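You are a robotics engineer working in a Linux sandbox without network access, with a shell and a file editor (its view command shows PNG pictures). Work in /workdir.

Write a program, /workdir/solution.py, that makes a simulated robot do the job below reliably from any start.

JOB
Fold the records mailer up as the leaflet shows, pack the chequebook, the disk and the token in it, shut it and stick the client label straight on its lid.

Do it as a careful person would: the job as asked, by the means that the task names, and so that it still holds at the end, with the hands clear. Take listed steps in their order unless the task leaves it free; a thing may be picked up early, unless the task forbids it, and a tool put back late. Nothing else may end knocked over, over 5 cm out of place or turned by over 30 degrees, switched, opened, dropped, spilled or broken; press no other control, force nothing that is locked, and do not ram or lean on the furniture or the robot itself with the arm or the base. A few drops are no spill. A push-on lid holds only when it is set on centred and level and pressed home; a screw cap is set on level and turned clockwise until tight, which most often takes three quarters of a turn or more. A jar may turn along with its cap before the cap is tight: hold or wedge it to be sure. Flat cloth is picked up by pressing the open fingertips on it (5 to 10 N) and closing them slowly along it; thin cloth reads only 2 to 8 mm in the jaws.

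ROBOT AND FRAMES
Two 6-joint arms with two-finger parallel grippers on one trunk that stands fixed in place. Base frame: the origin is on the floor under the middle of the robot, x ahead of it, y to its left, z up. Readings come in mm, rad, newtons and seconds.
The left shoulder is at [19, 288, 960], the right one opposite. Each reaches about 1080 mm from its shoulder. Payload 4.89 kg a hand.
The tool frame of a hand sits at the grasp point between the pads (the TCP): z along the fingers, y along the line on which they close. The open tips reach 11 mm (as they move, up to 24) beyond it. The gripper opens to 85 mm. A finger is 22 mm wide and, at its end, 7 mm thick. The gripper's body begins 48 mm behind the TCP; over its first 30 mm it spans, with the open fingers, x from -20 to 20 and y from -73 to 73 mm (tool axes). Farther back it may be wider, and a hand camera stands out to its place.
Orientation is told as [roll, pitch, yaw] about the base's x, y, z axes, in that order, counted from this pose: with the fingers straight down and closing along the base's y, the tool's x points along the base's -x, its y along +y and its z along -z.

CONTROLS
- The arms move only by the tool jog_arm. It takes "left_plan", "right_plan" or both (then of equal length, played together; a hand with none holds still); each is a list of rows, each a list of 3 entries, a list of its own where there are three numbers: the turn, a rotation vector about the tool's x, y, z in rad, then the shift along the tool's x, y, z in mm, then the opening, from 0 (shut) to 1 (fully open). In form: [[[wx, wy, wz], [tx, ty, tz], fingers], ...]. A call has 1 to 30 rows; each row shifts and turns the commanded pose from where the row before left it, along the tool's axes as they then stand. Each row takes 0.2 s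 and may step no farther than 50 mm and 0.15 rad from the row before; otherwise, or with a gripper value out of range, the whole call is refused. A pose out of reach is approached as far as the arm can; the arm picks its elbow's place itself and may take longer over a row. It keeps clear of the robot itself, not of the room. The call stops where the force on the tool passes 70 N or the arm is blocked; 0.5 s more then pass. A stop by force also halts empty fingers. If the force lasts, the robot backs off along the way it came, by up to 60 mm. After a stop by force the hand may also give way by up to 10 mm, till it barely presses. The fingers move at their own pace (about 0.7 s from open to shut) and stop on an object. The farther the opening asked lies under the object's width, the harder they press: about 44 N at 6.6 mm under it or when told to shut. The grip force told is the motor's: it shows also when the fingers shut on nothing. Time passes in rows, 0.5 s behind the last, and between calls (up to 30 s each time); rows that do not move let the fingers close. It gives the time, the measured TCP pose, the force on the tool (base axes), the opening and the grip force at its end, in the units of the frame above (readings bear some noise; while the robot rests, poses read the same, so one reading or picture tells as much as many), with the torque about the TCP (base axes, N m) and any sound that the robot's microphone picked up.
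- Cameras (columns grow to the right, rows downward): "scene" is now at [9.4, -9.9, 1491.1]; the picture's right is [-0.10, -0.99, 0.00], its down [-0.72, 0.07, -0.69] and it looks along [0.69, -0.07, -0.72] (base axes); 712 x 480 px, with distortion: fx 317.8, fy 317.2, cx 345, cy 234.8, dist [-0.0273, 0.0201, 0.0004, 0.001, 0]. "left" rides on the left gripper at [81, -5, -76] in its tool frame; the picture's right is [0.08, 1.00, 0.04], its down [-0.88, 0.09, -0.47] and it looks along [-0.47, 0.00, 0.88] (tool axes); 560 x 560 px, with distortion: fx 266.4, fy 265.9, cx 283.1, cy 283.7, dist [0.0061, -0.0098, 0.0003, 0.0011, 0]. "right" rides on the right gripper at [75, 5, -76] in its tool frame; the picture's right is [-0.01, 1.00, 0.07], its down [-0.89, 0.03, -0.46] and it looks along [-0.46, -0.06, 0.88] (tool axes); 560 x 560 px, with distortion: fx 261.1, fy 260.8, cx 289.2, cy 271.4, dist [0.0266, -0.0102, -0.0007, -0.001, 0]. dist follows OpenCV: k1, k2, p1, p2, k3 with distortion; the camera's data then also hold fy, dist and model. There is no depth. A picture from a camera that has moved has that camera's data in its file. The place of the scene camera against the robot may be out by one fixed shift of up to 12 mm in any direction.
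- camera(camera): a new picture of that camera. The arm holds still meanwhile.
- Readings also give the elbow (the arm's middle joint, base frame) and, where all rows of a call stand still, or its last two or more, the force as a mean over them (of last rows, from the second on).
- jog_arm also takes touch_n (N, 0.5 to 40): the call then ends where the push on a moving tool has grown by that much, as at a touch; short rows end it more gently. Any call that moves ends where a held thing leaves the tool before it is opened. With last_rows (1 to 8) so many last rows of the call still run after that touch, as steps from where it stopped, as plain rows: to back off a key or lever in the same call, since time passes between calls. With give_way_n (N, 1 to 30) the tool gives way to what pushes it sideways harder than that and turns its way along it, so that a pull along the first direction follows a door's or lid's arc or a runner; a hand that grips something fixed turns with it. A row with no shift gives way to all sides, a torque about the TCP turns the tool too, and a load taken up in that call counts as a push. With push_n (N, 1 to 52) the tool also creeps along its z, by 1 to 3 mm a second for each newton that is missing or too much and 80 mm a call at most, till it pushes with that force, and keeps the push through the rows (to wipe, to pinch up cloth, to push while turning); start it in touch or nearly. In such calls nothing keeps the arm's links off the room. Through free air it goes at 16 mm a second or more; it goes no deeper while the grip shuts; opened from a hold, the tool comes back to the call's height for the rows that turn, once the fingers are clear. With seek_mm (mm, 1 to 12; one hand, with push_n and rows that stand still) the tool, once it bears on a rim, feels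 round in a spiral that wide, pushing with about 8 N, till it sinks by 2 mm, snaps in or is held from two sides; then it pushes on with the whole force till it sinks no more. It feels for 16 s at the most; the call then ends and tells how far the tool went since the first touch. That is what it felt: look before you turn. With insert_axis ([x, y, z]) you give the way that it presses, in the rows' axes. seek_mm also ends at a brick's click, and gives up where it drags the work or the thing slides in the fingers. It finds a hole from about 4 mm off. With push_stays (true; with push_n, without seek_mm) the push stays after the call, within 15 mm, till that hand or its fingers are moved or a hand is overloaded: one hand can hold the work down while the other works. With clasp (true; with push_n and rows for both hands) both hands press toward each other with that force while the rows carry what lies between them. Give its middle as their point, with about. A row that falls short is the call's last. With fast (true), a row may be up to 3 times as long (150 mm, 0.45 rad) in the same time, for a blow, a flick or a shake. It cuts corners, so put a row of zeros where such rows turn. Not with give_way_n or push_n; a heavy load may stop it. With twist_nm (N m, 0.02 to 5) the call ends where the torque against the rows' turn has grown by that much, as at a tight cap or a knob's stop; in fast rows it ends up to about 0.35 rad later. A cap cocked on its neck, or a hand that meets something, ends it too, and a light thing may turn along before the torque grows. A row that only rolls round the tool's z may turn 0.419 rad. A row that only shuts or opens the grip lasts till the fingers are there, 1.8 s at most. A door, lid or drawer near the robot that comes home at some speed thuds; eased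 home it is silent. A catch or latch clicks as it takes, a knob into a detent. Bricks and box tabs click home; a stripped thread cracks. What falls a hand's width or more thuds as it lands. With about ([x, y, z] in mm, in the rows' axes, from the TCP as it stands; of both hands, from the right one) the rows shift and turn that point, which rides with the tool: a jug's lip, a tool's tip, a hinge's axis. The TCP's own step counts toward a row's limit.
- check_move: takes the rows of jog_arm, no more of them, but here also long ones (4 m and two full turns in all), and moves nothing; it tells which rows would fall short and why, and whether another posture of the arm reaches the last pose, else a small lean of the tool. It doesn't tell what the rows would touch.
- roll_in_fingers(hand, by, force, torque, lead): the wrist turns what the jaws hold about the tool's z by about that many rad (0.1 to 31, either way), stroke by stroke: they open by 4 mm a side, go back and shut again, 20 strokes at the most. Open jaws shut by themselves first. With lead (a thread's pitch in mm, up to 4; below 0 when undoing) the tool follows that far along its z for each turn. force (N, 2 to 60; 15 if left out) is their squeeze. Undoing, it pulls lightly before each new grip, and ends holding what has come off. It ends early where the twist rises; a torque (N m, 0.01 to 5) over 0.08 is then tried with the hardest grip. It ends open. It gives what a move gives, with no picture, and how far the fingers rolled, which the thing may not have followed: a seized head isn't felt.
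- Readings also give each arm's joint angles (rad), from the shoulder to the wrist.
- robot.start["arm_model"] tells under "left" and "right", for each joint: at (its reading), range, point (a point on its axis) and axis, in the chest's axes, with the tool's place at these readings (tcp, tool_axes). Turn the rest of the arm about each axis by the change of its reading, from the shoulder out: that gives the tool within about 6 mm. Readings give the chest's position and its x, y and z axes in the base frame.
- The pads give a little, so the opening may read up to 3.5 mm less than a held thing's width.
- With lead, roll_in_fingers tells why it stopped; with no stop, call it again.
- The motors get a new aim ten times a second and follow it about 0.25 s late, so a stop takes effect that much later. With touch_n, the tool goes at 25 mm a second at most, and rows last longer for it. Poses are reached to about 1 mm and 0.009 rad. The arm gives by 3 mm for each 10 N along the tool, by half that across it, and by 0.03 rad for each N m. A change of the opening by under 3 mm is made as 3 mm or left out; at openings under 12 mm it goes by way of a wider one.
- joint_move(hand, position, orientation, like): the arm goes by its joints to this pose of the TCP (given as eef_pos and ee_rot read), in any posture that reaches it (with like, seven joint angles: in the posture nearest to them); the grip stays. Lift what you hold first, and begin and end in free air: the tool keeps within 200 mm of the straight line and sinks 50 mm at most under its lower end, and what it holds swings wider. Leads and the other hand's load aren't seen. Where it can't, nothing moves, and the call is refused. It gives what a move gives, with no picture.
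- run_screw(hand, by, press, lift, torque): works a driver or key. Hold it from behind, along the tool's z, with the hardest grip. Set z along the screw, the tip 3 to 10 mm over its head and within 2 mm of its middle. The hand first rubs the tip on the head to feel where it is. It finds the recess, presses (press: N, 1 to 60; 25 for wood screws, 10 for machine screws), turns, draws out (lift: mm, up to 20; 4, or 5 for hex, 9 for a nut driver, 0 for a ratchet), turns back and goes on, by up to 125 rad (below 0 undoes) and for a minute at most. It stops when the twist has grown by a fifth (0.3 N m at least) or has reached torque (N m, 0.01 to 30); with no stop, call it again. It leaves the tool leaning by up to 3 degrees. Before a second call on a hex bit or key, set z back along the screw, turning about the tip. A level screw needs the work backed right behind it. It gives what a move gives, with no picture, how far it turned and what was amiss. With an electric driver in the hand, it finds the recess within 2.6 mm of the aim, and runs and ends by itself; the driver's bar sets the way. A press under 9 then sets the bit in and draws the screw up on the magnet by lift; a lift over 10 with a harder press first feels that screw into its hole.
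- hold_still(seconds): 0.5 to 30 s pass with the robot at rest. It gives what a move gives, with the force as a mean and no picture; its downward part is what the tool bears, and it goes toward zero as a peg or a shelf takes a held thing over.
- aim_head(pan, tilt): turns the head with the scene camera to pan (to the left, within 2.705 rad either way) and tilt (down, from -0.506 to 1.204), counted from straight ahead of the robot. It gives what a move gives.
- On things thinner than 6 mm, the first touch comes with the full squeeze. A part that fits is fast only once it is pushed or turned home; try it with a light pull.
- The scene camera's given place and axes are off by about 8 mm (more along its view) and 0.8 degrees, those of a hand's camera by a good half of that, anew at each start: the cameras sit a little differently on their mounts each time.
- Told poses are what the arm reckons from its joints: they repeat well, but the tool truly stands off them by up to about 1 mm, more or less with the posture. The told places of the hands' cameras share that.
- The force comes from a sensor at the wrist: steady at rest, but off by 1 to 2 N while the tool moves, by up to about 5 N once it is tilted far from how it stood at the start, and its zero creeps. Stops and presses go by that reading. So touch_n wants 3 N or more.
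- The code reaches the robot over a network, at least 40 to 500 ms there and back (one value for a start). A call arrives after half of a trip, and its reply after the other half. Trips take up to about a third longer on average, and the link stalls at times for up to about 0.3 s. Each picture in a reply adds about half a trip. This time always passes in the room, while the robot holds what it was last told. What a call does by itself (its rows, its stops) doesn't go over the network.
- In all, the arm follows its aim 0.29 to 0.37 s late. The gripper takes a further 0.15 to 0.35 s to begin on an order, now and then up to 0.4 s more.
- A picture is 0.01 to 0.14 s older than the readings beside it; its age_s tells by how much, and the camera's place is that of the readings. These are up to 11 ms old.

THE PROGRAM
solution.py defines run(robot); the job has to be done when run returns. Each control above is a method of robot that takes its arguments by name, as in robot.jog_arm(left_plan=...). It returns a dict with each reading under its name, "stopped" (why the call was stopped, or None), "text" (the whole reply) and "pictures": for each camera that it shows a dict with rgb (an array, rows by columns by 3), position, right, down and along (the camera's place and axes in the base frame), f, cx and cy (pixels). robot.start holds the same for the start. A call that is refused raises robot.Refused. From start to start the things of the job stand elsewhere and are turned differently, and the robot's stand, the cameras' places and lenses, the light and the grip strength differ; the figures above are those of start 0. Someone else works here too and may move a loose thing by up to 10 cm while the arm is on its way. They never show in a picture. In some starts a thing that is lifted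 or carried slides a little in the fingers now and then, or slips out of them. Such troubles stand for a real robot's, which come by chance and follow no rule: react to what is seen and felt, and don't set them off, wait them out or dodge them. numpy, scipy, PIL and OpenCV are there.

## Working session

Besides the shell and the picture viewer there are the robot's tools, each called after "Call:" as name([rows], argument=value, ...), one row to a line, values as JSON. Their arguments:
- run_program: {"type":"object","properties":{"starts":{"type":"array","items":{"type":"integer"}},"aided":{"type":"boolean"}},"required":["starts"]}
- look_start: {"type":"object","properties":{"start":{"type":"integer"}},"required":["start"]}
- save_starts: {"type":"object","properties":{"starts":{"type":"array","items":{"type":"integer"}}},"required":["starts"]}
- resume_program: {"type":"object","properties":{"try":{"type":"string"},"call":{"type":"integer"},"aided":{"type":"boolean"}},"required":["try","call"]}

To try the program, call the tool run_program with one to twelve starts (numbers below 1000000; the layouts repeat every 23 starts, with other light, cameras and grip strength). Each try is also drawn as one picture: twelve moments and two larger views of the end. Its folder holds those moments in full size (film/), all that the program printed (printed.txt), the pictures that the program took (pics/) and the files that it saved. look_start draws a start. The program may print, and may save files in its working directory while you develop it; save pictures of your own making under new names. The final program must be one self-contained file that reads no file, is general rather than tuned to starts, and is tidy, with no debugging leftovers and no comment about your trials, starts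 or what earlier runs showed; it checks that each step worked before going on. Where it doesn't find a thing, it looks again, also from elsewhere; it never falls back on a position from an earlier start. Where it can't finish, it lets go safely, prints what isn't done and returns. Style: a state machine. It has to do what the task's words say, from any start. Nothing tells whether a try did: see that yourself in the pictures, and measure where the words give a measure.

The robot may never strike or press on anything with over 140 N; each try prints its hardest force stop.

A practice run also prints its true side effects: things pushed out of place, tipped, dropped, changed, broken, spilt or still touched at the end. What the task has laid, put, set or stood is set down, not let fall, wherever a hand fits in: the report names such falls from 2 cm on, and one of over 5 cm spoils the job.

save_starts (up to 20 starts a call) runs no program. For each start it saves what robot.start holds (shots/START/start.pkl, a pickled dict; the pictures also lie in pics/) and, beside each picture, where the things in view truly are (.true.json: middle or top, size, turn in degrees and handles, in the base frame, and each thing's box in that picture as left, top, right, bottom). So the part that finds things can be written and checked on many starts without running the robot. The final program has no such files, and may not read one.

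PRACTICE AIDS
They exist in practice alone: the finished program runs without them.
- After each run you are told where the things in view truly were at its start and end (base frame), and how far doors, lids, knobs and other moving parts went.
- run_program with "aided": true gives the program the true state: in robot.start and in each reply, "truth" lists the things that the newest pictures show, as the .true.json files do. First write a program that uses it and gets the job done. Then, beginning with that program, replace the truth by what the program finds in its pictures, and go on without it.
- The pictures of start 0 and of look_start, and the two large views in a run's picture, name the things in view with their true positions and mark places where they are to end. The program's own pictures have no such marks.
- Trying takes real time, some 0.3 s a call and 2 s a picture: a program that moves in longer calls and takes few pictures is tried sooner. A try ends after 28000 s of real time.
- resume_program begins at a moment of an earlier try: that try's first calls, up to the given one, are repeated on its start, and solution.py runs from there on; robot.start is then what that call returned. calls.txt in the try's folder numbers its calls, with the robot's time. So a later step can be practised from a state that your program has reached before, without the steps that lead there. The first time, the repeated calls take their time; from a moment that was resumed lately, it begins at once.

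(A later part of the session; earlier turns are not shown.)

View /workdir/runs/057_start72/film.png

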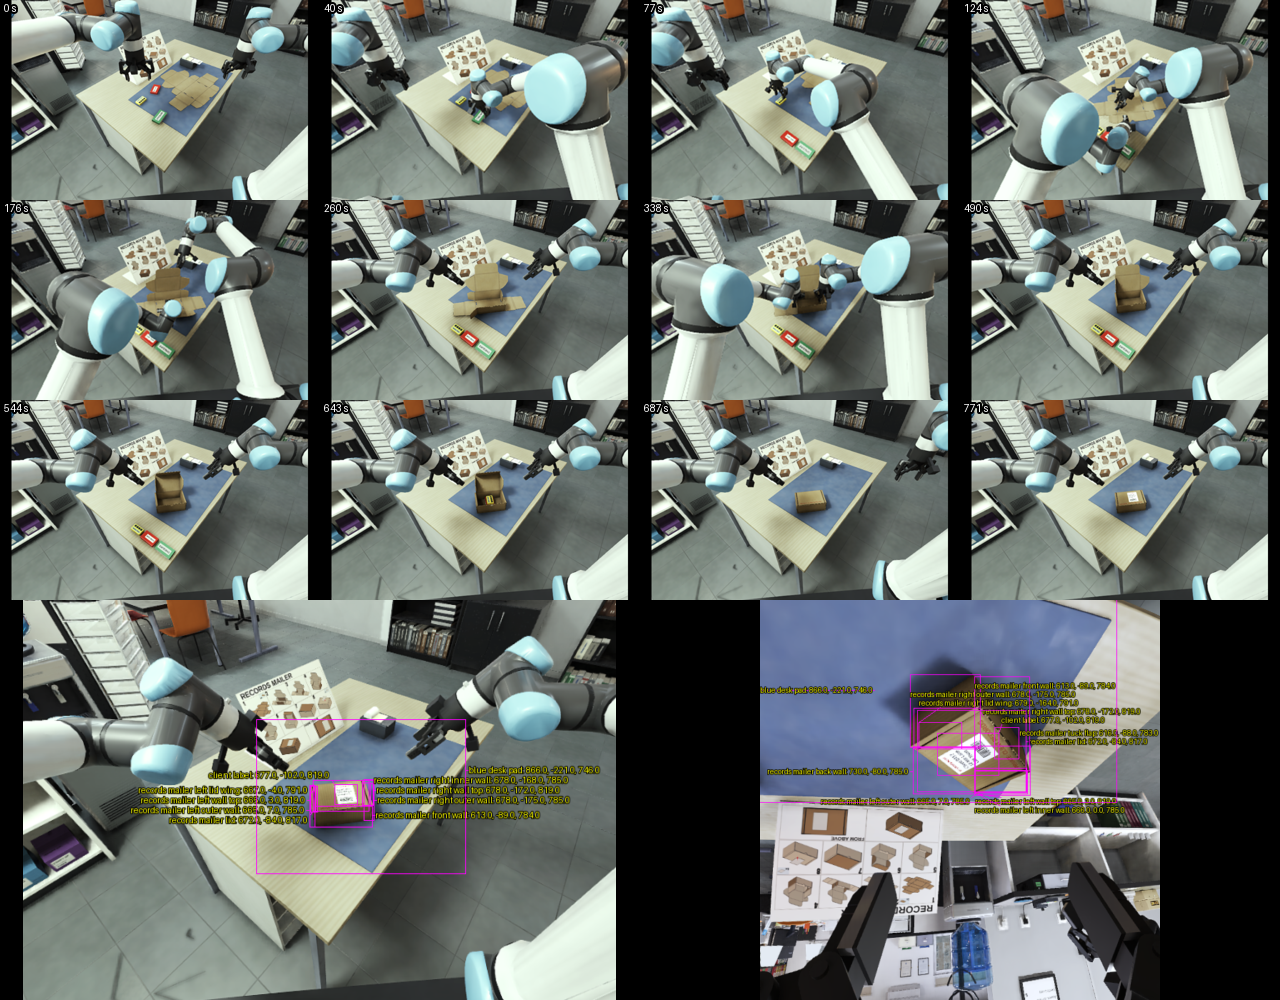

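Call:
run_program(starts=[92,93,96,97,99,100,101,103,104,105,108,109])

```text
start 92: the program ran to its end; ended at 1461 s after 821 calls; force stops 0; side effects: none; picture: runs/065_start92/film.png
truly, at the start (base frame, mm): records mailer middle [799.0, -316.0, 738.0], turned -46.0 degrees; chequebook middle [737.0, -42.0, 744.0], turned 91.0 degrees; records mailer inside top [802.0, -313.0, 740.0], turned -46.0 degrees; disk middle [522.0, -40.0, 743.0], turned 9.0 degrees; token middle [807.0, 28.0, 745.0], turned 142.0 degrees; client label middle [1080.0, -372.0, 807.0], turned -40.0 degrees; records mailer left front ear middle [654.0, -298.0, 738.0], turned to 0.1 degrees (shut 90.0, open 0.0); records mailer left inner wall middle [660.0, -172.0, 738.0], turned to 0.0 degrees (shut 90.0, open 0.0); records mailer left wall top middle [686.0, -198.0, 738.0], turned to 0.0 degrees (shut 90.0, open 0.0); records mailer front wall middle [733.0, -380.0, 738.0], turned to 0.0 degrees (shut 90.0, open 0.0); records mailer left outer wall middle [712.0, -225.0, 738.0], turned to -0.0 degrees (shut 90.0, open 0.0); records mailer left back ear middle [786.0, -170.0, 738.0], turned to 0.0 degrees (shut 90.0, open 0.0); records mailer left lid wing middle [860.0, -111.0, 738.0], turned to -0.0 degrees (shut 90.0, open 0.0); records mailer right front ear middle [813.0, -461.0, 738.0], turned to -0.0 degrees (shut 90.0, open 0.0)
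truly, at the end (base frame, mm): records mailer middle [661.0, -115.0, 738.0], turned -84.0 degrees; chequebook middle [662.0, -116.0, 747.0], turned 6.0 degrees; records mailer inside top [665.0, -115.0, 740.0], turned -84.0 degrees; disk middle [426.0, 14.0, 740.0], turned 49.0 degrees; token middle [481.0, 79.0, 741.0], turned -130.0 degrees; client label middle [1080.0, -372.0, 807.0], turned -40.0 degrees; records mailer left lid wing middle [711.0, -28.0, 870.0], turned to 84.7 degrees (shut 90.0, open 0.0); records mailer right lid wing middle [728.0, -191.0, 870.0], turned to 84.0 degrees (shut 90.0, open 0.0); records mailer tuck flap middle [745.0, -106.0, 935.0], turned to 66.4 degrees (shut 90.0, open 0.0); records mailer left wall top middle [652.0, -28.0, 807.0], turned to 89.2 degrees (shut 90.0, open 0.0); records mailer right wall top middle [671.0, -202.0, 807.0], turned to 90.2 degrees (shut 90.0, open 0.0); records mailer left outer wall middle [652.0, -25.0, 773.0], turned to 89.6 degrees (shut 90.0, open 0.0); records mailer right outer wall middle [671.0, -206.0, 773.0], turned to 89.6 degrees (shut 90.0, open 0.0); records mailer left inner wall middle [653.0, -32.0, 774.0], turned to 90.2 degrees (shut 90.0, open 0.0); records mailer right inner wall middle [670.0, -199.0, 773.0], turned to 89.2 degrees (shut 90.0, open 0.0); records mailer lid middle [743.0, -107.0, 860.0], turned to -24.2 degrees (shut 90.0, open 0.0)
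truly, parts that move: records mailer left front ear turns from 90 (shut) to 0 (open) degrees: 0.1 at the start, -78.2 to 168.6 on the way, 89.5 at the end; records mailer left inner wall turns from 90 (shut) to 0 (open) degrees: 0 at the start, 0 to 115.3 on the way, 90.2 at the end; records mailer left wall top turns from 90 (shut) to 0 (open) degrees: 0 at the start, 0 to 89.8 on the way, 89.2 at the end; records mailer front wall turns from 90 (shut) to 0 (open) degrees: 0 at the start, 0 to 161.5 on the way, 89.5 at the end; records mailer left outer wall turns from 90 (shut) to 0 (open) degrees: -0 at the start, -0 to 90.4 on the way, 89.6 at the end; records mailer left back ear turns from 90 (shut) to 0 (open) degrees: 0 at the start, -75.2 to 167.1 on the way, 89.5 at the end; records mailer left lid wing turns from 90 (shut) to 0 (open) degrees: -0 at the start, -0 to 162 on the way, 84.7 at the end; records mailer right front ear turns from 90 (shut) to 0 (open) degrees: -0 at the start, -78.2 to 171.3 on the way, 89.5 at the end
pack: the disk is not where it seemed to be
pack: the disk is not where it seemed to be
pack: the disk is not where it seemed to be
pack: the disk is not where it seemed to be
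pack: the disk is not where it seemed to be
pack: the disk is not where it seemed to be
Not done: pack the disk, pack the token, shut the mailer, stick the label on

start 93: the program ran to its end; ended at 764 s after 389 calls; force stops 0; side effects: none; picture: runs/065_start93/film.png
truly, at the start (base frame, mm): records mailer middle [809.0, -531.0, 746.0], turned -46.0 degrees; chequebook middle [828.0, -116.0, 752.0], turned -53.0 degrees; records mailer inside top [811.0, -528.0, 747.0], turned -46.0 degrees; disk middle [632.0, -71.0, 751.0], turned -55.0 degrees; token middle [723.0, -212.0, 752.0], turned 56.0 degrees; client label middle [1049.0, -563.0, 815.0], turned -48.0 degrees; records mailer left front ear middle [663.0, -513.0, 746.0], turned to -0.0 degrees (shut 90.0, open 0.0); records mailer left inner wall middle [669.0, -386.0, 746.0], turned to -0.0 degrees (shut 90.0, open 0.0); records mailer left wall top middle [695.0, -413.0, 746.0], turned to -0.0 degrees (shut 90.0, open 0.0); records mailer front wall middle [741.0, -595.0, 746.0], turned to 0.0 degrees (shut 90.0, open 0.0); records mailer left outer wall middle [721.0, -440.0, 746.0], turned to -0.0 degrees (shut 90.0, open 0.0)
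truly, at the end (base frame, mm): client label middle [673.0, -280.0, 815.0], turned -92.0 degrees; records mailer right wall top middle [665.0, -347.0, 815.0], turned to 91.7 degrees (shut 90.0, open 0.0); records mailer left wall top middle [669.0, -172.0, 814.0], turned to 94.1 degrees (shut 90.0, open 0.0); records mailer right lid wing middle [666.0, -340.0, 787.0], turned to 89.2 degrees (shut 90.0, open 0.0); records mailer right outer wall middle [665.0, -351.0, 780.0], turned to 89.6 degrees (shut 90.0, open 0.0); records mailer right inner wall middle [665.0, -344.0, 781.0], turned to 87.7 degrees (shut 90.0, open 0.0); records mailer left lid wing middle [670.0, -180.0, 787.0], turned to 88.9 degrees (shut 90.0, open 0.0); records mailer left outer wall middle [669.0, -169.0, 780.0], turned to 89.6 degrees (shut 90.0, open 0.0); records mailer left inner wall middle [669.0, -176.0, 780.0], turned to 85.6 degrees (shut 90.0, open 0.0); records mailer lid middle [667.0, -260.0, 812.0], turned to 91.5 degrees (shut 90.0, open 0.0); records mailer front wall middle [607.0, -258.0, 780.0], turned to 89.4 degrees (shut 90.0, open 0.0); records mailer tuck flap middle [610.0, -259.0, 779.0], turned to 88.1 degrees (shut 90.0, open 0.0); records mailer back wall middle [725.0, -261.0, 780.0], turned to 90.8 degrees (shut 90.0, open 0.0); blue desk pad middle [851.0, -413.0, 742.0], turned -48.0 degrees
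truly, parts that move: records mailer left front ear turns from 90 (shut) to 0 (open) degrees: -0 at the start, -77.2 to 172 on the way, 89.5 at the end; records mailer left inner wall turns from 90 (shut) to 0 (open) degrees: -0 at the start, -0 to 108.4 on the way, 85.6 at the end; records mailer left wall top turns from 90 (shut) to 0 (open) degrees: -0 at the start, -0 to 97.8 on the way, 94.1 at the end; records mailer front wall turns from 90 (shut) to 0 (open) degrees: 0 at the start, 0 to 161.3 on the way, 89.4 at the end; records mailer left outer wall turns from 90 (shut) to 0 (open) degrees: -0 at the start, -0 to 90.4 on the way, 89.6 at the end; records mailer left back ear turns from 90 (shut) to 0 (open) degrees: 0 at the start, -68.7 to 163.7 on the way, 89.5 at the end; records mailer back wall turns from 90 (shut) to 0 (open) degrees: -0 at the start, -0.5 to 159.5 on the way, 90.8 at the end; records mailer left lid wing turns from 90 (shut) to 0 (open) degrees: 0 at the start, 0 to 160 on the way, 88.9 at the end

start 96: the program ran to its end; ended at 443 s after 248 calls; force stops 0; side effects: none; picture: runs/065_start96/film.png
truly, at the start (base frame, mm): records mailer middle [724.0, -493.0, 731.0], turned -66.0 degrees; chequebook middle [618.0, -160.0, 737.0], turned 179.0 degrees; records mailer inside top [728.0, -492.0, 732.0], turned -66.0 degrees; disk middle [524.0, -163.0, 737.0], turned -65.0 degrees; token middle [750.0, -129.0, 737.0], turned -161.0 degrees; client label middle [983.0, -598.0, 800.0], turned -52.0 degrees; records mailer left inner wall middle [644.0, -310.0, 731.0], turned to -0.0 degrees (shut 90.0, open 0.0); records mailer front wall middle [639.0, -531.0, 731.0], turned to 0.0 degrees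 (shut 90.0, open 0.0); records mailer right front ear middle [685.0, -635.0, 731.0], turned to -0.0 degrees (shut 90.0, open 0.0); records mailer left front ear middle [594.0, -426.0, 731.0], turned to -0.0 degrees (shut 90.0, open 0.0); records mailer left wall top middle [659.0, -344.0, 731.0], turned to -0.0 degrees (shut 90.0, open 0.0); records mailer left outer wall middle [674.0, -378.0, 731.0], turned to 0.0 degrees (shut 90.0, open 0.0)
truly, at the end (base frame, mm): records mailer middle [658.0, -316.0, 783.0], turned -94.0 degrees; chequebook middle [331.0, -163.0, 733.0], turned -141.0 degrees; records mailer inside top [661.0, -316.0, 780.0], turned -94.0 degrees; disk middle [414.0, -98.0, 734.0], turned -141.0 degrees; token middle [485.0, -39.0, 733.0], turned -141.0 degrees; client label middle [983.0, -598.0, 800.0], turned -51.0 degrees; records mailer right front ear middle [666.0, -406.0, 833.0], turned to 86.2 degrees (shut 90.0, open 0.0); records mailer front wall middle [657.0, -316.0, 855.0], turned to 82.2 degrees (shut 90.0, open 0.0); records mailer left front ear middle [678.0, -229.0, 833.0], turned to 89.1 degrees (shut 90.0, open 0.0); records mailer left inner wall middle [673.0, -116.0, 784.0], turned to 0.5 degrees (shut 90.0, open 0.0); records mailer right outer wall middle [673.0, -431.0, 795.0], turned to 49.2 degrees (shut 90.0, open 0.0); records mailer left wall top middle [669.0, -153.0, 783.0], turned to 0.5 degrees (shut 90.0, open 0.0); records mailer right wall top middle [698.0, -455.0, 809.0], turned to 37.2 degrees (shut 90.0, open 0.0); records mailer right inner wall middle [713.0, -425.0, 816.0], turned to 72.5 degrees (shut 90.0, open 0.0); records mailer left outer wall middle [667.0, -191.0, 783.0], turned to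 0.1 degrees (shut 90.0, open 0.0); records mailer left back ear middle [721.0, -225.0, 762.0], turned to 73.7 degrees (shut 90.0, open 0.0)
truly, parts that move: records mailer left inner wall turns from 90 (shut) to 0 (open) degrees: -0 at the start, -0 to 0.5 on the way, 0.5 at the end; records mailer front wall turns from 90 (shut) to 0 (open) degrees: 0 at the start, 0 to 160.4 on the way, 82.2 at the end; records mailer right front ear turns from 90 (shut) to 0 (open) degrees: -0 at the start, -72.2 to 167.2 on the way, 86.2 at the end; records mailer left front ear turns from 90 (shut) to 0 (open) degrees: -0 at the start, -36.1 to 172 on the way, 89.1 at the end; records mailer left wall top turns from 90 (shut) to 0 (open) degrees: -0 at the start, -0 to 0.5 on the way, 0.5 at the end; records mailer left outer wall turns from 90 (shut) to 0 (open) degrees: 0 at the start, 0 to 8.8 on the way, 0.1 at the end; records mailer back wall turns from 90 (shut) to 0 (open) degrees: -0 at the start, -0.5 to 158 on the way, 81.6 at the end; records mailer left back ear turns from 90 (shut) to 0 (open) degrees: 0 at the start, -62.5 to 163.5 on the way, 73.7 at the end
lock_right_wall: the tabs of the right wall have not clicked home
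find_mailer: the mailer does not look as it should
find_mailer: the mailer does not look as it should
find_mailer: the mailer does not look as it should
find_mailer: the mailer does not look as it should
find_mailer: the mailer does not look as it should
find_mailer: the mailer does not look as it should
Not done: fold the mailer, pack the chequebook, pack the disk, pack the token, shut the mailer, stick the label on

start 97: the program ran to its end; ended at 715 s after 395 calls; force stops 0; side effects: none; picture: runs/065_start97/film.png
truly, at the start (base frame, mm): records mailer middle [746.0, -462.0, 731.0], turned -50.0 degrees; chequebook middle [686.0, -57.0, 737.0], turned -5.0 degrees; records mailer inside top [749.0, -460.0, 732.0], turned -50.0 degrees; disk middle [545.0, -119.0, 736.0], turned 176.0 degrees; token middle [785.0, -151.0, 737.0], turned 27.0 degrees; client label middle [1008.0, -566.0, 800.0], turned -50.0 degrees; records mailer left front ear middle [602.0, -434.0, 731.0], turned to -0.0 degrees (shut 90.0, open 0.0); records mailer front wall middle [675.0, -522.0, 731.0], turned to 0.0 degrees (shut 90.0, open 0.0); records mailer right front ear middle [749.0, -609.0, 731.0], turned to -0.0 degrees (shut 90.0, open 0.0); records mailer left outer wall middle [665.0, -366.0, 731.0], turned to -0.0 degrees (shut 90.0, open 0.0); records mailer left wall top middle [641.0, -337.0, 731.0], turned to -0.0 degrees (shut 90.0, open 0.0); records mailer left inner wall middle [617.0, -309.0, 731.0], turned to -0.0 degrees (shut 90.0, open 0.0); records mailer right outer wall middle [827.0, -558.0, 731.0], turned to 0.0 degrees (shut 90.0, open 0.0)
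truly, at the end (base frame, mm): client label middle [647.0, -256.0, 800.0], turned -92.0 degrees; records mailer left wall top middle [647.0, -149.0, 800.0], turned to 94.2 degrees (shut 90.0, open 0.0); records mailer right wall top middle [640.0, -325.0, 800.0], turned to 90.1 degrees (shut 90.0, open 0.0); records mailer left lid wing middle [648.0, -157.0, 772.0], turned to 88.8 degrees (shut 90.0, open 0.0); records mailer left outer wall middle [647.0, -146.0, 766.0], turned to 89.6 degrees (shut 90.0, open 0.0); records mailer right lid wing middle [642.0, -317.0, 772.0], turned to 89.2 degrees (shut 90.0, open 0.0); records mailer left inner wall middle [647.0, -153.0, 766.0], turned to 85.6 degrees (shut 90.0, open 0.0); records mailer right outer wall middle [640.0, -328.0, 766.0], turned to 89.6 degrees (shut 90.0, open 0.0); records mailer right inner wall middle [640.0, -321.0, 766.0], turned to 89.3 degrees (shut 90.0, open 0.0); records mailer lid middle [644.0, -237.0, 798.0], turned to 91.5 degrees (shut 90.0, open 0.0); records mailer front wall middle [584.0, -235.0, 765.0], turned to 89.4 degrees (shut 90.0, open 0.0); records mailer tuck flap middle [587.0, -235.0, 764.0], turned to 88.1 degrees (shut 90.0, open 0.0); records mailer back wall middle [702.0, -239.0, 766.0], turned to 90.8 degrees (shut 90.0, open 0.0); blue desk pad middle [816.0, -408.0, 727.0], turned -50.0 degrees
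truly, parts that move: records mailer left front ear turns from 90 (shut) to 0 (open) degrees: -0 at the start, -78.1 to 168.3 on the way, 89.5 at the end; records mailer front wall turns from 90 (shut) to 0 (open) degrees: 0 at the start, 0 to 161.5 on the way, 89.4 at the end; records mailer right front ear turns from 90 (shut) to 0 (open) degrees: -0 at the start, -78.1 to 170.8 on the way, 89.5 at the end; records mailer left outer wall turns from 90 (shut) to 0 (open) degrees: -0 at the start, -0 to 90.4 on the way, 89.6 at the end; records mailer left wall top turns from 90 (shut) to 0 (open) degrees: -0 at the start, -0 to 99.3 on the way, 94.2 at the end; records mailer left inner wall turns from 90 (shut) to 0 (open) degrees: -0 at the start, -0 to 116.5 on the way, 85.6 at the end; records mailer right outer wall turns from 90 (shut) to 0 (open) degrees: 0 at the start, 0 to 90.4 on the way, 89.6 at the end; records mailer left back ear turns from 90 (shut) to 0 (open) degrees: 0 at the start, -54.4 to 166.7 on the way, 89.5 at the end

start 99: the program ran to its end; ended at 697 s after 377 calls; force stops 0; side effects: none; picture: runs/065_start99/film.png
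truly, at the start (base frame, mm): records mailer middle [803.0, -289.0, 750.0], turned -2.0 degrees; chequebook middle [459.0, -281.0, 756.0], turned -11.0 degrees; records mailer inside top [804.0, -285.0, 751.0], turned -2.0 degrees; disk middle [591.0, -112.0, 756.0], turned -25.0 degrees; token middle [528.0, -28.0, 756.0], turned 14.0 degrees; client label middle [1062.0, -185.0, 819.0], turned -8.0 degrees; records mailer left front ear middle [686.0, -376.0, 750.0], turned to -0.0 degrees (shut 90.0, open 0.0); records mailer left inner wall middle [603.0, -280.0, 750.0], turned to -0.0 degrees (shut 90.0, open 0.0); records mailer left wall top middle [640.0, -282.0, 750.0], turned to -0.0 degrees (shut 90.0, open 0.0); mailer leaflet middle [852.0, 175.0, 877.0], turned -7.0 degrees; records mailer left lid wing middle [706.0, -99.0, 750.0], turned to 0.0 degrees (shut 90.0, open 0.0); records mailer left outer wall middle [678.0, -283.0, 750.0], turned to 0.0 degrees (shut 90.0, open 0.0); records mailer front wall middle [799.0, -382.0, 750.0], turned to 0.0 degrees (shut 90.0, open 0.0); records mailer tuck flap middle [815.0, -15.0, 750.0], turned to -0.0 degrees (shut 90.0, open 0.0); records mailer left back ear middle [694.0, -192.0, 750.0], turned to 0.0 degrees (shut 90.0, open 0.0)
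truly, at the end (base frame, mm): client label middle [584.0, -210.0, 819.0], turned -67.0 degrees; records mailer right wall top middle [606.0, -274.0, 819.0], turned to 92.6 degrees (shut 90.0, open 0.0); records mailer left wall top middle [536.0, -113.0, 819.0], turned to 89.1 degrees (shut 90.0, open 0.0); records mailer left front ear middle [505.0, -126.0, 783.0], turned to 89.5 degrees (shut 90.0, open 0.0); records mailer right lid wing middle [604.0, -266.0, 791.0], turned to 89.1 degrees (shut 90.0, open 0.0); records mailer right outer wall middle [607.0, -277.0, 785.0], turned to 89.6 degrees (shut 90.0, open 0.0); records mailer left lid wing middle [540.0, -119.0, 791.0], turned to 88.3 degrees (shut 90.0, open 0.0); records mailer left outer wall middle [534.0, -110.0, 785.0], turned to 89.6 degrees (shut 90.0, open 0.0); records mailer right inner wall middle [604.0, -270.0, 785.0], turned to 86.8 degrees (shut 90.0, open 0.0); records mailer left inner wall middle [537.0, -116.0, 785.0], turned to 91.1 degrees (shut 90.0, open 0.0); records mailer lid middle [571.0, -193.0, 817.0], turned to 91.5 degrees (shut 90.0, open 0.0); records mailer front wall middle [516.0, -217.0, 784.0], turned to 89.4 degrees (shut 90.0, open 0.0); records mailer tuck flap middle [519.0, -216.0, 783.0], turned to 88.1 degrees (shut 90.0, open 0.0); records mailer back wall middle [624.0, -170.0, 785.0], turned to 90.8 degrees (shut 90.0, open 0.0); blue desk pad middle [814.0, -196.0, 746.0], turned -8.0 degrees
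truly, parts that move: records mailer left front ear turns from 90 (shut) to 0 (open) degrees: -0 at the start, -78.1 to 170.9 on the way, 89.5 at the end; records mailer left inner wall turns from 90 (shut) to 0 (open) degrees: -0 at the start, -0 to 114.4 on the way, 91.1 at the end; records mailer left wall top turns from 90 (shut) to 0 (open) degrees: -0 at the start, -0 to 89.3 on the way, 89.1 at the end; records mailer left lid wing turns from 90 (shut) to 0 (open) degrees: 0 at the start, 0 to 160.8 on the way, 88.3 at the end; records mailer left outer wall turns from 90 (shut) to 0 (open) degrees: 0 at the start, 0 to 90.4 on the way, 89.6 at the end; records mailer front wall turns from 90 (shut) to 0 (open) degrees: 0 at the start, 0 to 161.5 on the way, 89.4 at the end; records mailer tuck flap turns from 90 (shut) to 0 (open) degrees: -0 at the start, -1 to 129.6 on the way, 88.1 at the end; records mailer left back ear turns from 90 (shut) to 0 (open) degrees: 0 at the start, -76.6 to 164.8 on the way, 89.5 at the end

start 100: the program ran to its end; ended at 852 s after 391 calls; force stops 0; side effects: none; picture: runs/065_start100/film.png
truly, at the start (base frame, mm): records mailer middle [743.0, -445.0, 747.0], turned -55.0 degrees; chequebook middle [744.0, -166.0, 753.0], turned -91.0 degrees; records mailer inside top [746.0, -442.0, 748.0], turned -55.0 degrees; disk middle [596.0, -110.0, 753.0], turned 7.0 degrees; token middle [731.0, -36.0, 753.0], turned 51.0 degrees; client label middle [1005.0, -536.0, 816.0], turned -48.0 degrees; records mailer left front ear middle [602.0, -404.0, 747.0], turned to -0.0 degrees (shut 90.0, open 0.0); records mailer left inner wall middle [628.0, -280.0, 747.0], turned to -0.0 degrees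 (shut 90.0, open 0.0); records mailer left wall top middle [649.0, -311.0, 747.0], turned to -0.0 degrees (shut 90.0, open 0.0); records mailer left outer wall middle [671.0, -342.0, 747.0], turned to 0.0 degrees (shut 90.0, open 0.0); records mailer front wall middle [666.0, -498.0, 747.0], turned to 0.0 degrees (shut 90.0, open 0.0); records mailer left back ear middle [753.0, -299.0, 747.0], turned to 0.0 degrees (shut 90.0, open 0.0)
truly, at the end (base frame, mm): records mailer middle [622.0, -225.0, 747.0], turned -93.0 degrees; client label middle [626.0, -244.0, 815.0], turned -92.0 degrees; records mailer right wall top middle [617.0, -313.0, 816.0], turned to 89.9 degrees (shut 90.0, open 0.0); records mailer left wall top middle [627.0, -137.0, 815.0], turned to 94.1 degrees (shut 90.0, open 0.0); records mailer right lid wing middle [619.0, -305.0, 788.0], turned to 89.2 degrees (shut 90.0, open 0.0); records mailer left lid wing middle [628.0, -145.0, 788.0], turned to 89.1 degrees (shut 90.0, open 0.0); records mailer right outer wall middle [617.0, -316.0, 781.0], turned to 89.6 degrees (shut 90.0, open 0.0); records mailer left outer wall middle [627.0, -134.0, 781.0], turned to 89.6 degrees (shut 90.0, open 0.0); records mailer right inner wall middle [617.0, -309.0, 782.0], turned to 89.5 degrees (shut 90.0, open 0.0); records mailer left inner wall middle [627.0, -141.0, 781.0], turned to 85.3 degrees (shut 90.0, open 0.0); records mailer lid middle [623.0, -225.0, 813.0], turned to 91.5 degrees (shut 90.0, open 0.0); records mailer front wall middle [563.0, -222.0, 781.0], turned to 89.4 degrees (shut 90.0, open 0.0); records mailer tuck flap middle [566.0, -222.0, 780.0], turned to 88.1 degrees (shut 90.0, open 0.0); records mailer back wall middle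 [680.0, -228.0, 781.0], turned to 90.8 degrees (shut 90.0, open 0.0); blue desk pad middle [808.0, -384.0, 743.0], turned -48.0 degrees
truly, parts that move: records mailer left front ear turns from 90 (shut) to 0 (open) degrees: -0 at the start, -76.7 to 166.9 on the way, 89.5 at the end; records mailer left inner wall turns from 90 (shut) to 0 (open) degrees: -0 at the start, -0 to 107.5 on the way, 85.3 at the end; records mailer left wall top turns from 90 (shut) to 0 (open) degrees: -0 at the start, -0 to 99 on the way, 94.1 at the end; records mailer left outer wall turns from 90 (shut) to 0 (open) degrees: 0 at the start, 0 to 90.4 on the way, 89.6 at the end; records mailer front wall turns from 90 (shut) to 0 (open) degrees: 0 at the start, 0 to 161.4 on the way, 89.4 at the end; records mailer left back ear turns from 90 (shut) to 0 (open) degrees: 0 at the start, -67.4 to 169.1 on the way, 89.5 at the end; records mailer back wall turns from 90 (shut) to 0 (open) degrees: -0 at the start, -0.4 to 159.4 on the way, 90.8 at the end; records mailer right front ear turns from 90 (shut) to 0 (open) degrees: -0 at the start, -76.7 to 172 on the way, 89.5 at the end

start 101: the program ran to its end; ended at 861 s after 465 calls; force stops 0; side effects: none; picture: runs/065_start101/film.png
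truly, at the start (base frame, mm): records mailer middle [794.0, -229.0, 746.0], turned -36.0 degrees; chequebook middle [701.0, 14.0, 752.0], turned 147.0 degrees; records mailer inside top [796.0, -225.0, 748.0], turned -36.0 degrees; disk middle [567.0, 52.0, 753.0], turned 80.0 degrees; token middle [635.0, 130.0, 753.0], turned -137.0 degrees; client label middle [1068.0, -272.0, 816.0], turned -38.0 degrees; records mailer front wall middle [738.0, -304.0, 746.0], turned to 0.0 degrees (shut 90.0, open 0.0); records mailer right front ear middle [830.0, -370.0, 746.0], turned to -0.0 degrees (shut 90.0, open 0.0); records mailer left front ear middle [647.0, -235.0, 746.0], turned to -0.0 degrees (shut 90.0, open 0.0); records mailer right outer wall middle [894.0, -303.0, 746.0], turned to 0.0 degrees (shut 90.0, open 0.0); records mailer left lid wing middle [819.0, -17.0, 746.0], turned to 0.0 degrees (shut 90.0, open 0.0); records mailer left outer wall middle [693.0, -154.0, 746.0], turned to 0.0 degrees (shut 90.0, open 0.0); records mailer right wall top middle [925.0, -326.0, 746.0], turned to -0.0 degrees (shut 90.0, open 0.0); records mailer left inner wall middle [632.0, -109.0, 746.0], turned to -0.0 degrees (shut 90.0, open 0.0); records mailer left back ear middle [757.0, -87.0, 746.0], turned to 0.0 degrees (shut 90.0, open 0.0); records mailer left wall top middle [662.0, -132.0, 746.0], turned to -0.0 degrees (shut 90.0, open 0.0)
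truly, at the end (base frame, mm): records mailer middle [642.0, -27.0, 746.0], turned -83.0 degrees; chequebook middle [645.0, -27.0, 755.0], turned -173.0 degrees; records mailer inside top [646.0, -26.0, 748.0], turned -83.0 degrees; disk middle [644.0, -26.0, 771.0], turned 7.0 degrees; token middle [451.0, 155.0, 749.0], turned -128.0 degrees; client label middle [1068.0, -273.0, 815.0], turned -38.0 degrees; records mailer left lid wing middle [689.0, 62.0, 879.0], turned to 85.4 degrees (shut 90.0, open 0.0); records mailer right lid wing middle [711.0, -100.0, 879.0], turned to 84.2 degrees (shut 90.0, open 0.0); records mailer tuck flap middle [725.0, -16.0, 943.0], turned to 66.5 degrees (shut 90.0, open 0.0); records mailer left wall top middle [631.0, 60.0, 816.0], turned to 88.8 degrees (shut 90.0, open 0.0); records mailer right wall top middle [653.0, -114.0, 816.0], turned to 89.7 degrees (shut 90.0, open 0.0); records mailer left outer wall middle [630.0, 64.0, 781.0], turned to 89.6 degrees (shut 90.0, open 0.0); records mailer right outer wall middle [654.0, -117.0, 781.0], turned to 89.6 degrees (shut 90.0, open 0.0); records mailer left inner wall middle [631.0, 57.0, 782.0], turned to 90.6 degrees (shut 90.0, open 0.0); records mailer right inner wall middle [653.0, -110.0, 782.0], turned to 89.7 degrees (shut 90.0, open 0.0); records mailer lid middle [723.0, -16.0, 868.0], turned to -23.5 degrees (shut 90.0, open 0.0)
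truly, parts that move: records mailer front wall turns from 90 (shut) to 0 (open) degrees: 0 at the start, 0 to 161.5 on the way, 89.5 at the end; records mailer right front ear turns from 90 (shut) to 0 (open) degrees: -0 at the start, -76.7 to 172 on the way, 89.5 at the end; records mailer left front ear turns from 90 (shut) to 0 (open) degrees: -0 at the start, -76.7 to 170.4 on the way, 89.5 at the end; records mailer right outer wall turns from 90 (shut) to 0 (open) degrees: 0 at the start, 0 to 90.4 on the way, 89.6 at the end; records mailer left lid wing turns from 90 (shut) to 0 (open) degrees: 0 at the start, 0 to 163.6 on the way, 85.4 at the end; records mailer left outer wall turns from 90 (shut) to 0 (open) degrees: 0 at the start, 0 to 90.3 on the way, 89.6 at the end; records mailer right wall top turns from 90 (shut) to 0 (open) degrees: -0 at the start, -0 to 91 on the way, 89.7 at the end; records mailer left inner wall turns from 90 (shut) to 0 (open) degrees: -0 at the start, -0 to 110.8 on the way, 90.6 at the end
fetch_blank: the right hand lost what it held
break_creases: the right hand lost what it held
pack: not in view: token
pack: not in view: token
pack: not in view: token
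pack: not in view: token
pack: not in view: token
pack: not in view: token
Not done: pack the token, shut the mailer, stick the label on

start 103: the program ran to its end; ended at 772 s after 403 calls; force stops 0; side effects: none; picture: runs/065_start103/film.png
truly, at the start (base frame, mm): records mailer middle [749.0, -433.0, 740.0], turned -39.0 degrees; chequebook middle [752.0, -132.0, 747.0], turned -172.0 degrees; records mailer inside top [752.0, -430.0, 742.0], turned -39.0 degrees; disk middle [517.0, -175.0, 747.0], turned -158.0 degrees; token middle [712.0, -31.0, 747.0], turned -52.0 degrees; client label middle [1011.0, -531.0, 809.0], turned -49.0 degrees; records mailer left front ear middle [603.0, -432.0, 740.0], turned to -0.0 degrees (shut 90.0, open 0.0); records mailer left lid wing middle [785.0, -223.0, 740.0], turned to 0.0 degrees (shut 90.0, open 0.0); records mailer front wall middle [690.0, -505.0, 740.0], turned to 0.0 degrees (shut 90.0, open 0.0); records mailer left wall top middle [623.0, -330.0, 740.0], turned to -0.0 degrees (shut 90.0, open 0.0); records mailer left inner wall middle [594.0, -306.0, 740.0], turned to -0.0 degrees (shut 90.0, open 0.0); records mailer left outer wall middle [652.0, -354.0, 740.0], turned to 0.0 degrees (shut 90.0, open 0.0); records mailer left back ear middle [719.0, -290.0, 740.0], turned to 0.0 degrees (shut 90.0, open 0.0); records mailer right front ear middle [779.0, -576.0, 740.0], turned to -0.0 degrees (shut 90.0, open 0.0); records mailer tuck flap middle [922.0, -221.0, 740.0], turned to -0.0 degrees (shut 90.0, open 0.0)
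truly, at the end (base frame, mm): client label middle [642.0, -234.0, 809.0], turned -90.0 degrees; records mailer left wall top middle [637.0, -127.0, 809.0], turned to 93.7 degrees (shut 90.0, open 0.0); records mailer right wall top middle [639.0, -303.0, 809.0], turned to 90.9 degrees (shut 90.0, open 0.0); records mailer left lid wing middle [639.0, -135.0, 781.0], turned to 88.7 degrees (shut 90.0, open 0.0); records mailer right lid wing middle [640.0, -295.0, 781.0], turned to 89.2 degrees (shut 90.0, open 0.0); records mailer left outer wall middle [637.0, -124.0, 775.0], turned to 89.6 degrees (shut 90.0, open 0.0); records mailer right outer wall middle [639.0, -306.0, 775.0], turned to 89.6 degrees (shut 90.0, open 0.0); records mailer left inner wall middle [637.0, -131.0, 775.0], turned to 86.1 degrees (shut 90.0, open 0.0); records mailer right inner wall middle [639.0, -299.0, 775.0], turned to 88.6 degrees (shut 90.0, open 0.0); records mailer lid middle [639.0, -215.0, 807.0], turned to 91.5 degrees (shut 90.0, open 0.0); records mailer front wall middle [579.0, -215.0, 775.0], turned to 89.4 degrees (shut 90.0, open 0.0); records mailer tuck flap middle [582.0, -215.0, 774.0], turned to 88.1 degrees (shut 90.0, open 0.0); records mailer back wall middle [697.0, -215.0, 775.0], turned to 90.8 degrees (shut 90.0, open 0.0); blue desk pad middle [818.0, -376.0, 737.0], turned -49.0 degrees
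truly, parts that move: records mailer left front ear turns from 90 (shut) to 0 (open) degrees: -0 at the start, -78.3 to 172 on the way, 89.7 at the end; records mailer left lid wing turns from 90 (shut) to 0 (open) degrees: 0 at the start, 0 to 160.9 on the way, 88.7 at the end; records mailer front wall turns from 90 (shut) to 0 (open) degrees: 0 at the start, 0 to 161.5 on the way, 89.4 at the end; records mailer left wall top turns from 90 (shut) to 0 (open) degrees: -0 at the start, -0 to 94.2 on the way, 93.7 at the end; records mailer left inner wall turns from 90 (shut) to 0 (open) degrees: -0 at the start, -0 to 109.3 on the way, 86.1 at the end; records mailer left outer wall turns from 90 (shut) to 0 (open) degrees: 0 at the start, 0 to 90.4 on the way, 89.6 at the end; records mailer left back ear turns from 90 (shut) to 0 (open) degrees: 0 at the start, -75 to 165.8 on the way, 89.5 at the end; records mailer right front ear turns from 90 (shut) to 0 (open) degrees: -0 at the start, -78.3 to 168.3 on the way, 89.5 at the end
fold_left_ears: the left front ear has not stayed folded

start 104: the program ran to its end; ended at 743 s after 399 calls; force stops 0; side effects: none; picture: runs/065_start104/film.png
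truly, at the start (base frame, mm): records mailer middle [778.0, -176.0, 736.0], turned -36.0 degrees; chequebook middle [682.0, 89.0, 743.0], turned -70.0 degrees; records mailer inside top [780.0, -173.0, 738.0], turned -36.0 degrees; disk middle [529.0, 32.0, 743.0], turned -143.0 degrees; token middle [751.0, 164.0, 743.0], turned 28.0 degrees; client label middle [1051.0, -231.0, 805.0], turned -42.0 degrees; records mailer front wall middle [723.0, -251.0, 736.0], turned to 0.0 degrees (shut 90.0, open 0.0); records mailer left front ear middle [632.0, -183.0, 736.0], turned to -0.0 degrees (shut 90.0, open 0.0); records mailer right front ear middle [816.0, -317.0, 736.0], turned to -0.0 degrees (shut 90.0, open 0.0); records mailer left outer wall middle [677.0, -102.0, 736.0], turned to 0.0 degrees (shut 90.0, open 0.0); records mailer left wall top middle [646.0, -80.0, 736.0], turned to -0.0 degrees (shut 90.0, open 0.0); records mailer left inner wall middle [616.0, -58.0, 736.0], turned to -0.0 degrees (shut 90.0, open 0.0); records mailer right outer wall middle [879.0, -250.0, 736.0], turned to 0.0 degrees (shut 90.0, open 0.0); records mailer left lid wing middle [802.0, 36.0, 736.0], turned to 0.0 degrees (shut 90.0, open 0.0); records mailer left back ear middle [740.0, -34.0, 736.0], turned to 0.0 degrees (shut 90.0, open 0.0); records mailer right wall top middle [910.0, -272.0, 736.0], turned to -0.0 degrees (shut 90.0, open 0.0)
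truly, at the end (base frame, mm): client label middle [645.0, 18.0, 805.0], turned -84.0 degrees; records mailer left wall top middle [631.0, 123.0, 805.0], turned to 88.9 degrees (shut 90.0, open 0.0); records mailer right wall top middle [648.0, -52.0, 805.0], turned to 89.3 degrees (shut 90.0, open 0.0); records mailer left lid wing middle [633.0, 115.0, 777.0], turned to 89.2 degrees (shut 90.0, open 0.0); records mailer right lid wing middle [648.0, -44.0, 777.0], turned to 89.2 degrees (shut 90.0, open 0.0); records mailer left outer wall middle [630.0, 126.0, 771.0], turned to 89.6 degrees (shut 90.0, open 0.0); records mailer left inner wall middle [631.0, 119.0, 772.0], turned to 90.5 degrees (shut 90.0, open 0.0); records mailer right outer wall middle [648.0, -55.0, 771.0], turned to 89.6 degrees (shut 90.0, open 0.0); records mailer right inner wall middle [647.0, -48.0, 772.0], turned to 90.1 degrees (shut 90.0, open 0.0); records mailer lid middle [640.0, 35.0, 803.0], turned to 91.5 degrees (shut 90.0, open 0.0); records mailer front wall middle [580.0, 30.0, 771.0], turned to 89.4 degrees (shut 90.0, open 0.0); records mailer tuck flap middle [583.0, 30.0, 770.0], turned to 88.1 degrees (shut 90.0, open 0.0); records mailer back wall middle [697.0, 41.0, 771.0], turned to 90.8 degrees (shut 90.0, open 0.0); blue desk pad middle [838.0, -102.0, 733.0], turned -42.0 degrees
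truly, parts that move: records mailer front wall turns from 90 (shut) to 0 (open) degrees: 0 at the start, 0 to 161.6 on the way, 89.4 at the end; records mailer left front ear turns from 90 (shut) to 0 (open) degrees: -0 at the start, -77.3 to 172 on the way, 89.5 at the end; records mailer right front ear turns from 90 (shut) to 0 (open) degrees: -0 at the start, -77.3 to 165.5 on the way, 89.5 at the end; records mailer left outer wall turns from 90 (shut) to 0 (open) degrees: 0 at the start, 0 to 90.4 on the way, 89.6 at the end; records mailer left wall top turns from 90 (shut) to 0 (open) degrees: -0 at the start, -0 to 99.8 on the way, 88.9 at the end; records mailer left inner wall turns from 90 (shut) to 0 (open) degrees: -0 at the start, -0 to 109.2 on the way, 90.5 at the end; records mailer right outer wall turns from 90 (shut) to 0 (open) degrees: 0 at the start, 0 to 90.4 on the way, 89.6 at the end; records mailer left lid wing turns from 90 (shut) to 0 (open) degrees: 0 at the start, 0 to 160.8 on the way, 89.2 at the end

start 105: the program ran to its end; ended at 839 s after 403 calls; force stops 0; side effects: none; picture: runs/065_start105/film.png
truly, at the start (base frame, mm): records mailer middle [769.0, -393.0, 732.0], turned -56.0 degrees; chequebook middle [525.0, -185.0, 739.0], turned -161.0 degrees; records mailer inside top [773.0, -391.0, 734.0], turned -56.0 degrees; disk middle [726.0, -43.0, 739.0], turned -82.0 degrees; token middle [620.0, -79.0, 739.0], turned 173.0 degrees; client label middle [1048.0, -453.0, 802.0], turned -42.0 degrees; records mailer left front ear middle [629.0, -351.0, 732.0], turned to -0.0 degrees (shut 90.0, open 0.0); records mailer front wall middle [692.0, -446.0, 732.0], turned to 0.0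 degrees (shut 90.0, open 0.0); records mailer left outer wall middle [699.0, -289.0, 732.0], turned to 0.0 degrees (shut 90.0, open 0.0); records mailer left wall top middle [678.0, -258.0, 732.0], turned to -0.0 degrees (shut 90.0, open 0.0); records mailer left inner wall middle [657.0, -227.0, 732.0], turned to -0.0 degrees (shut 90.0, open 0.0); records mailer right front ear middle [757.0, -539.0, 732.0], turned to -0.0 degrees (shut 90.0, open 0.0)
truly, at the end (base frame, mm): client label middle [643.0, -203.0, 801.0], turned -82.0 degrees; records mailer left wall top middle [624.0, -100.0, 801.0], turned to 93.6 degrees (shut 90.0, open 0.0); records mailer right wall top middle [648.0, -274.0, 801.0], turned to 92.5 degrees (shut 90.0, open 0.0); records mailer left lid wing middle [627.0, -108.0, 773.0], turned to 88.9 degrees (shut 90.0, open 0.0); records mailer right lid wing middle [648.0, -266.0, 773.0], turned to 89.2 degrees (shut 90.0, open 0.0); records mailer left outer wall middle [624.0, -97.0, 767.0], turned to 89.6 degrees (shut 90.0, open 0.0); records mailer right outer wall middle [648.0, -277.0, 767.0], turned to 89.6 degrees (shut 90.0, open 0.0); records mailer left inner wall middle [625.0, -104.0, 767.0], turned to 86.1 degrees (shut 90.0, open 0.0); records mailer right inner wall middle [647.0, -270.0, 767.0], turned to 86.9 degrees (shut 90.0, open 0.0); records mailer lid middle [637.0, -187.0, 799.0], turned to 91.5 degrees (shut 90.0, open 0.0); records mailer front wall middle [577.0, -195.0, 767.0], turned to 89.4 degrees (shut 90.0, open 0.0); records mailer tuck flap middle [580.0, -195.0, 766.0], turned to 88.1 degrees (shut 90.0, open 0.0); records mailer back wall middle [694.0, -179.0, 767.0], turned to 90.8 degrees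 (shut 90.0, open 0.0); blue desk pad middle [836.0, -324.0, 729.0], turned -42.0 degrees
truly, parts that move: records mailer left front ear turns from 90 (shut) to 0 (open) degrees: -0 at the start, -78.4 to 170.3 on the way, 89.5 at the end; records mailer front wall turns from 90 (shut) to 0 (open) degrees: 0 at the start, 0 to 161.6 on the way, 89.4 at the end; records mailer left outer wall turns from 90 (shut) to 0 (open) degrees: 0 at the start, 0 to 90.4 on the way, 89.6 at the end; records mailer left wall top turns from 90 (shut) to 0 (open) degrees: -0 at the start, -0 to 97.2 on the way, 93.6 at the end; records mailer left inner wall turns from 90 (shut) to 0 (open) degrees: -0 at the start, -0 to 99.5 on the way, 86.1 at the end; records mailer right front ear turns from 90 (shut) to 0 (open) degrees: -0 at the start, -78.4 to 171.2 on the way, 89.5 at the end; records mailer left back ear turns from 90 (shut) to 0 (open) degrees: 0 at the start, -75.5 to 168.1 on the way, 89.5 at the end; records mailer back wall turns from 90 (shut) to 0 (open) degrees: -0 at the start, -0.5 to 160.8 on the way, 90.8 at the end
clear_space: the right hand lost what it held

start 108: the program ran to its end; ended at 821 s after 389 calls; force stops 0; side effects: none; picture: runs/065_start108/film.png
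truly, at the start (base frame, mm): records mailer middle [824.0, -462.0, 747.0], turned -31.0 degrees; chequebook middle [746.0, -166.0, 753.0], turned -122.0 degrees; records mailer inside top [826.0, -459.0, 749.0], turned -31.0 degrees; disk middle [654.0, -23.0, 752.0], turned 165.0 degrees; token middle [771.0, -50.0, 754.0], turned -92.0 degrees; client label middle [1062.0, -513.0, 816.0], turned -49.0 degrees; records mailer left front ear middle [678.0, -482.0, 747.0], turned to -0.0 degrees (shut 90.0, open 0.0); records mailer left inner wall middle [652.0, -358.0, 747.0], turned to -0.0 degrees (shut 90.0, open 0.0); records mailer left wall top middle [684.0, -377.0, 747.0], turned to -0.0 degrees (shut 90.0, open 0.0); records mailer left outer wall middle [716.0, -397.0, 747.0], turned to 0.0 degrees (shut 90.0, open 0.0); records mailer front wall middle [775.0, -542.0, 747.0], turned to 0.0 degrees (shut 90.0, open 0.0); records mailer left back ear middle [774.0, -324.0, 747.0], turned to 0.0 degrees (shut 90.0, open 0.0); records mailer back wall middle [872.0, -382.0, 747.0], turned to -0.0 degrees (shut 90.0, open 0.0); blue desk pad middle [867.0, -359.0, 744.0], turned -49.0 degrees; records mailer left lid wing middle [830.0, -249.0, 747.0], turned to 0.0 degrees (shut 90.0, open 0.0); records mailer right front ear middle [873.0, -600.0, 747.0], turned to -0.0 degrees (shut 90.0, open 0.0)
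truly, at the end (base frame, mm): client label middle [689.0, -215.0, 816.0], turned -89.0 degrees; records mailer left wall top middle [684.0, -109.0, 816.0], turned to 94.1 degrees (shut 90.0, open 0.0); records mailer right wall top middle [686.0, -285.0, 816.0], turned to 90.8 degrees (shut 90.0, open 0.0); records mailer left lid wing middle [686.0, -117.0, 788.0], turned to 88.6 degrees (shut 90.0, open 0.0); records mailer left outer wall middle [684.0, -106.0, 782.0], turned to 89.6 degrees (shut 90.0, open 0.0); records mailer right lid wing middle [688.0, -277.0, 788.0], turned to 89.2 degrees (shut 90.0, open 0.0); records mailer left inner wall middle [684.0, -113.0, 782.0], turned to 85.8 degrees (shut 90.0, open 0.0); records mailer right outer wall middle [686.0, -288.0, 782.0], turned to 89.6 degrees (shut 90.0, open 0.0); records mailer right inner wall middle [686.0, -281.0, 782.0], turned to 88.6 degrees (shut 90.0, open 0.0); records mailer lid middle [686.0, -197.0, 814.0], turned to 91.5 degrees (shut 90.0, open 0.0); records mailer front wall middle [626.0, -198.0, 781.0], turned to 89.4 degrees (shut 90.0, open 0.0); records mailer tuck flap middle [629.0, -198.0, 781.0], turned to 88.1 degrees (shut 90.0, open 0.0); records mailer back wall middle [744.0, -196.0, 782.0], turned to 90.8 degrees (shut 90.0, open 0.0); blue desk pad middle [867.0, -360.0, 744.0], turned -49.0 degrees
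truly, parts that move: records mailer left front ear turns from 90 (shut) to 0 (open) degrees: -0 at the start, -73.5 to 172 on the way, 89.5 at the end; records mailer left inner wall turns from 90 (shut) to 0 (open) degrees: -0 at the start, -0 to 109.9 on the way, 85.8 at the end; records mailer left wall top turns from 90 (shut) to 0 (open) degrees: -0 at the start, -0 to 99 on the way, 94.1 at the end; records mailer left outer wall turns from 90 (shut) to 0 (open) degrees: 0 at the start, 0 to 90.4 on the way, 89.6 at the end; records mailer front wall turns from 90 (shut) to 0 (open) degrees: 0 at the start, 0 to 160.8 on the way, 89.4 at the end; records mailer left back ear turns from 90 (shut) to 0 (open) degrees: 0 at the start, -54.3 to 166.2 on the way, 89.5 at the end; records mailer back wall turns from 90 (shut) to 0 (open) degrees: -0 at the start, -0.4 to 155.5 on the way, 90.8 at the end; records mailer left lid wing turns from 90 (shut) to 0 (open) degrees: 0 at the start, 0 to 161.7 on the way, 88.6 at the end

start 109: the program ran to its end; ended at 877 s after 453 calls; force stops 0; side effects: none; picture: runs/065_start109/film.png
truly, at the start (base frame, mm): records mailer middle [790.0, -317.0, 738.0], turned -35.0 degrees; chequebook middle [735.0, -46.0, 744.0], turned -30.0 degrees; records mailer inside top [792.0, -314.0, 739.0], turned -35.0 degrees; disk middle [577.0, -46.0, 745.0], turned -87.0 degrees; token middle [725.0, 77.0, 744.0], turned 27.0 degrees; client label middle [1064.0, -371.0, 807.0], turned -40.0 degrees; records mailer left front ear middle [644.0, -326.0, 738.0], turned to -0.0 degrees (shut 90.0, open 0.0); records mailer front wall middle [736.0, -393.0, 738.0], turned to 0.0 degrees (shut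 90.0, open 0.0); records mailer left lid wing middle [812.0, -105.0, 738.0], turned to 0.0 degrees (shut 90.0, open 0.0); records mailer left inner wall middle [627.0, -200.0, 738.0], turned to -0.0 degrees (shut 90.0, open 0.0); records mailer left outer wall middle [688.0, -244.0, 738.0], turned to 0.0 degrees (shut 90.0, open 0.0); records mailer left back ear middle [751.0, -176.0, 738.0], turned to 0.0 degrees (shut 90.0, open 0.0); records mailer right front ear middle [829.0, -458.0, 738.0], turned to -0.0 degrees (shut 90.0, open 0.0); records mailer left wall top middle [657.0, -222.0, 738.0], turned to -0.0 degrees (shut 90.0, open 0.0); records mailer right outer wall middle [892.0, -390.0, 738.0], turned to 0.0 degrees (shut 90.0, open 0.0); records mailer back wall middle [844.0, -241.0, 738.0], turned to -0.0 degrees (shut 90.0, open 0.0)
truly, at the end (base frame, mm): client label middle [654.0, -136.0, 806.0], turned -84.0 degrees; records mailer right wall top middle [656.0, -205.0, 807.0], turned to 91.3 degrees (shut 90.0, open 0.0); records mailer left wall top middle [637.0, -31.0, 807.0], turned to 94.1 degrees (shut 90.0, open 0.0); records mailer right lid wing middle [657.0, -197.0, 779.0], turned to 89.2 degrees (shut 90.0, open 0.0); records mailer left lid wing middle [640.0, -38.0, 779.0], turned to 88.5 degrees (shut 90.0, open 0.0); records mailer right outer wall middle [657.0, -209.0, 772.0], turned to 89.6 degrees (shut 90.0, open 0.0); records mailer left outer wall middle [637.0, -28.0, 772.0], turned to 89.6 degrees (shut 90.0, open 0.0); records mailer right inner wall middle [656.0, -201.0, 773.0], turned to 88.1 degrees (shut 90.0, open 0.0); records mailer left inner wall middle [638.0, -34.0, 772.0], turned to 85.9 degrees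 (shut 90.0, open 0.0); records mailer lid middle [647.0, -118.0, 804.0], turned to 91.5 degrees (shut 90.0, open 0.0); records mailer front wall middle [588.0, -124.0, 772.0], turned to 89.4 degrees (shut 90.0, open 0.0); records mailer tuck flap middle [591.0, -124.0, 771.0], turned to 88.1 degrees (shut 90.0, open 0.0); records mailer back wall middle [705.0, -112.0, 772.0], turned to 90.8 degrees (shut 90.0, open 0.0); blue desk pad middle [849.0, -248.0, 734.0], turned -40.0 degrees
truly, parts that move: records mailer left front ear turns from 90 (shut) to 0 (open) degrees: -0 at the start, -75.4 to 171.9 on the way, 89.5 at the end; records mailer front wall turns from 90 (shut) to 0 (open) degrees: 0 at the start, 0 to 161.2 on the way, 89.4 at the end; records mailer left lid wing turns from 90 (shut) to 0 (open) degrees: 0 at the start, 0 to 160.7 on the way, 88.5 at the end; records mailer left inner wall turns from 90 (shut) to 0 (open) degrees: -0 at the start, -0 to 109.8 on the way, 85.9 at the end; records mailer left outer wall turns from 90 (shut) to 0 (open) degrees: 0 at the start, 0 to 90.4 on the way, 89.6 at the end; records mailer left back ear turns from 90 (shut) to 0 (open) degrees: 0 at the start, -59.3 to 164.4 on the way, 89.5 at the end; records mailer right front ear turns from 90 (shut) to 0 (open) degrees: -0 at the start, -75.4 to 172 on the way, 89.5 at the end; records mailer left wall top turns from 90 (shut) to 0 (open) degrees: -0 at the start, -0 to 99.6 on the way, 94.1 at the end
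lock_left_wall: the tabs of the left wall have not clicked home
```

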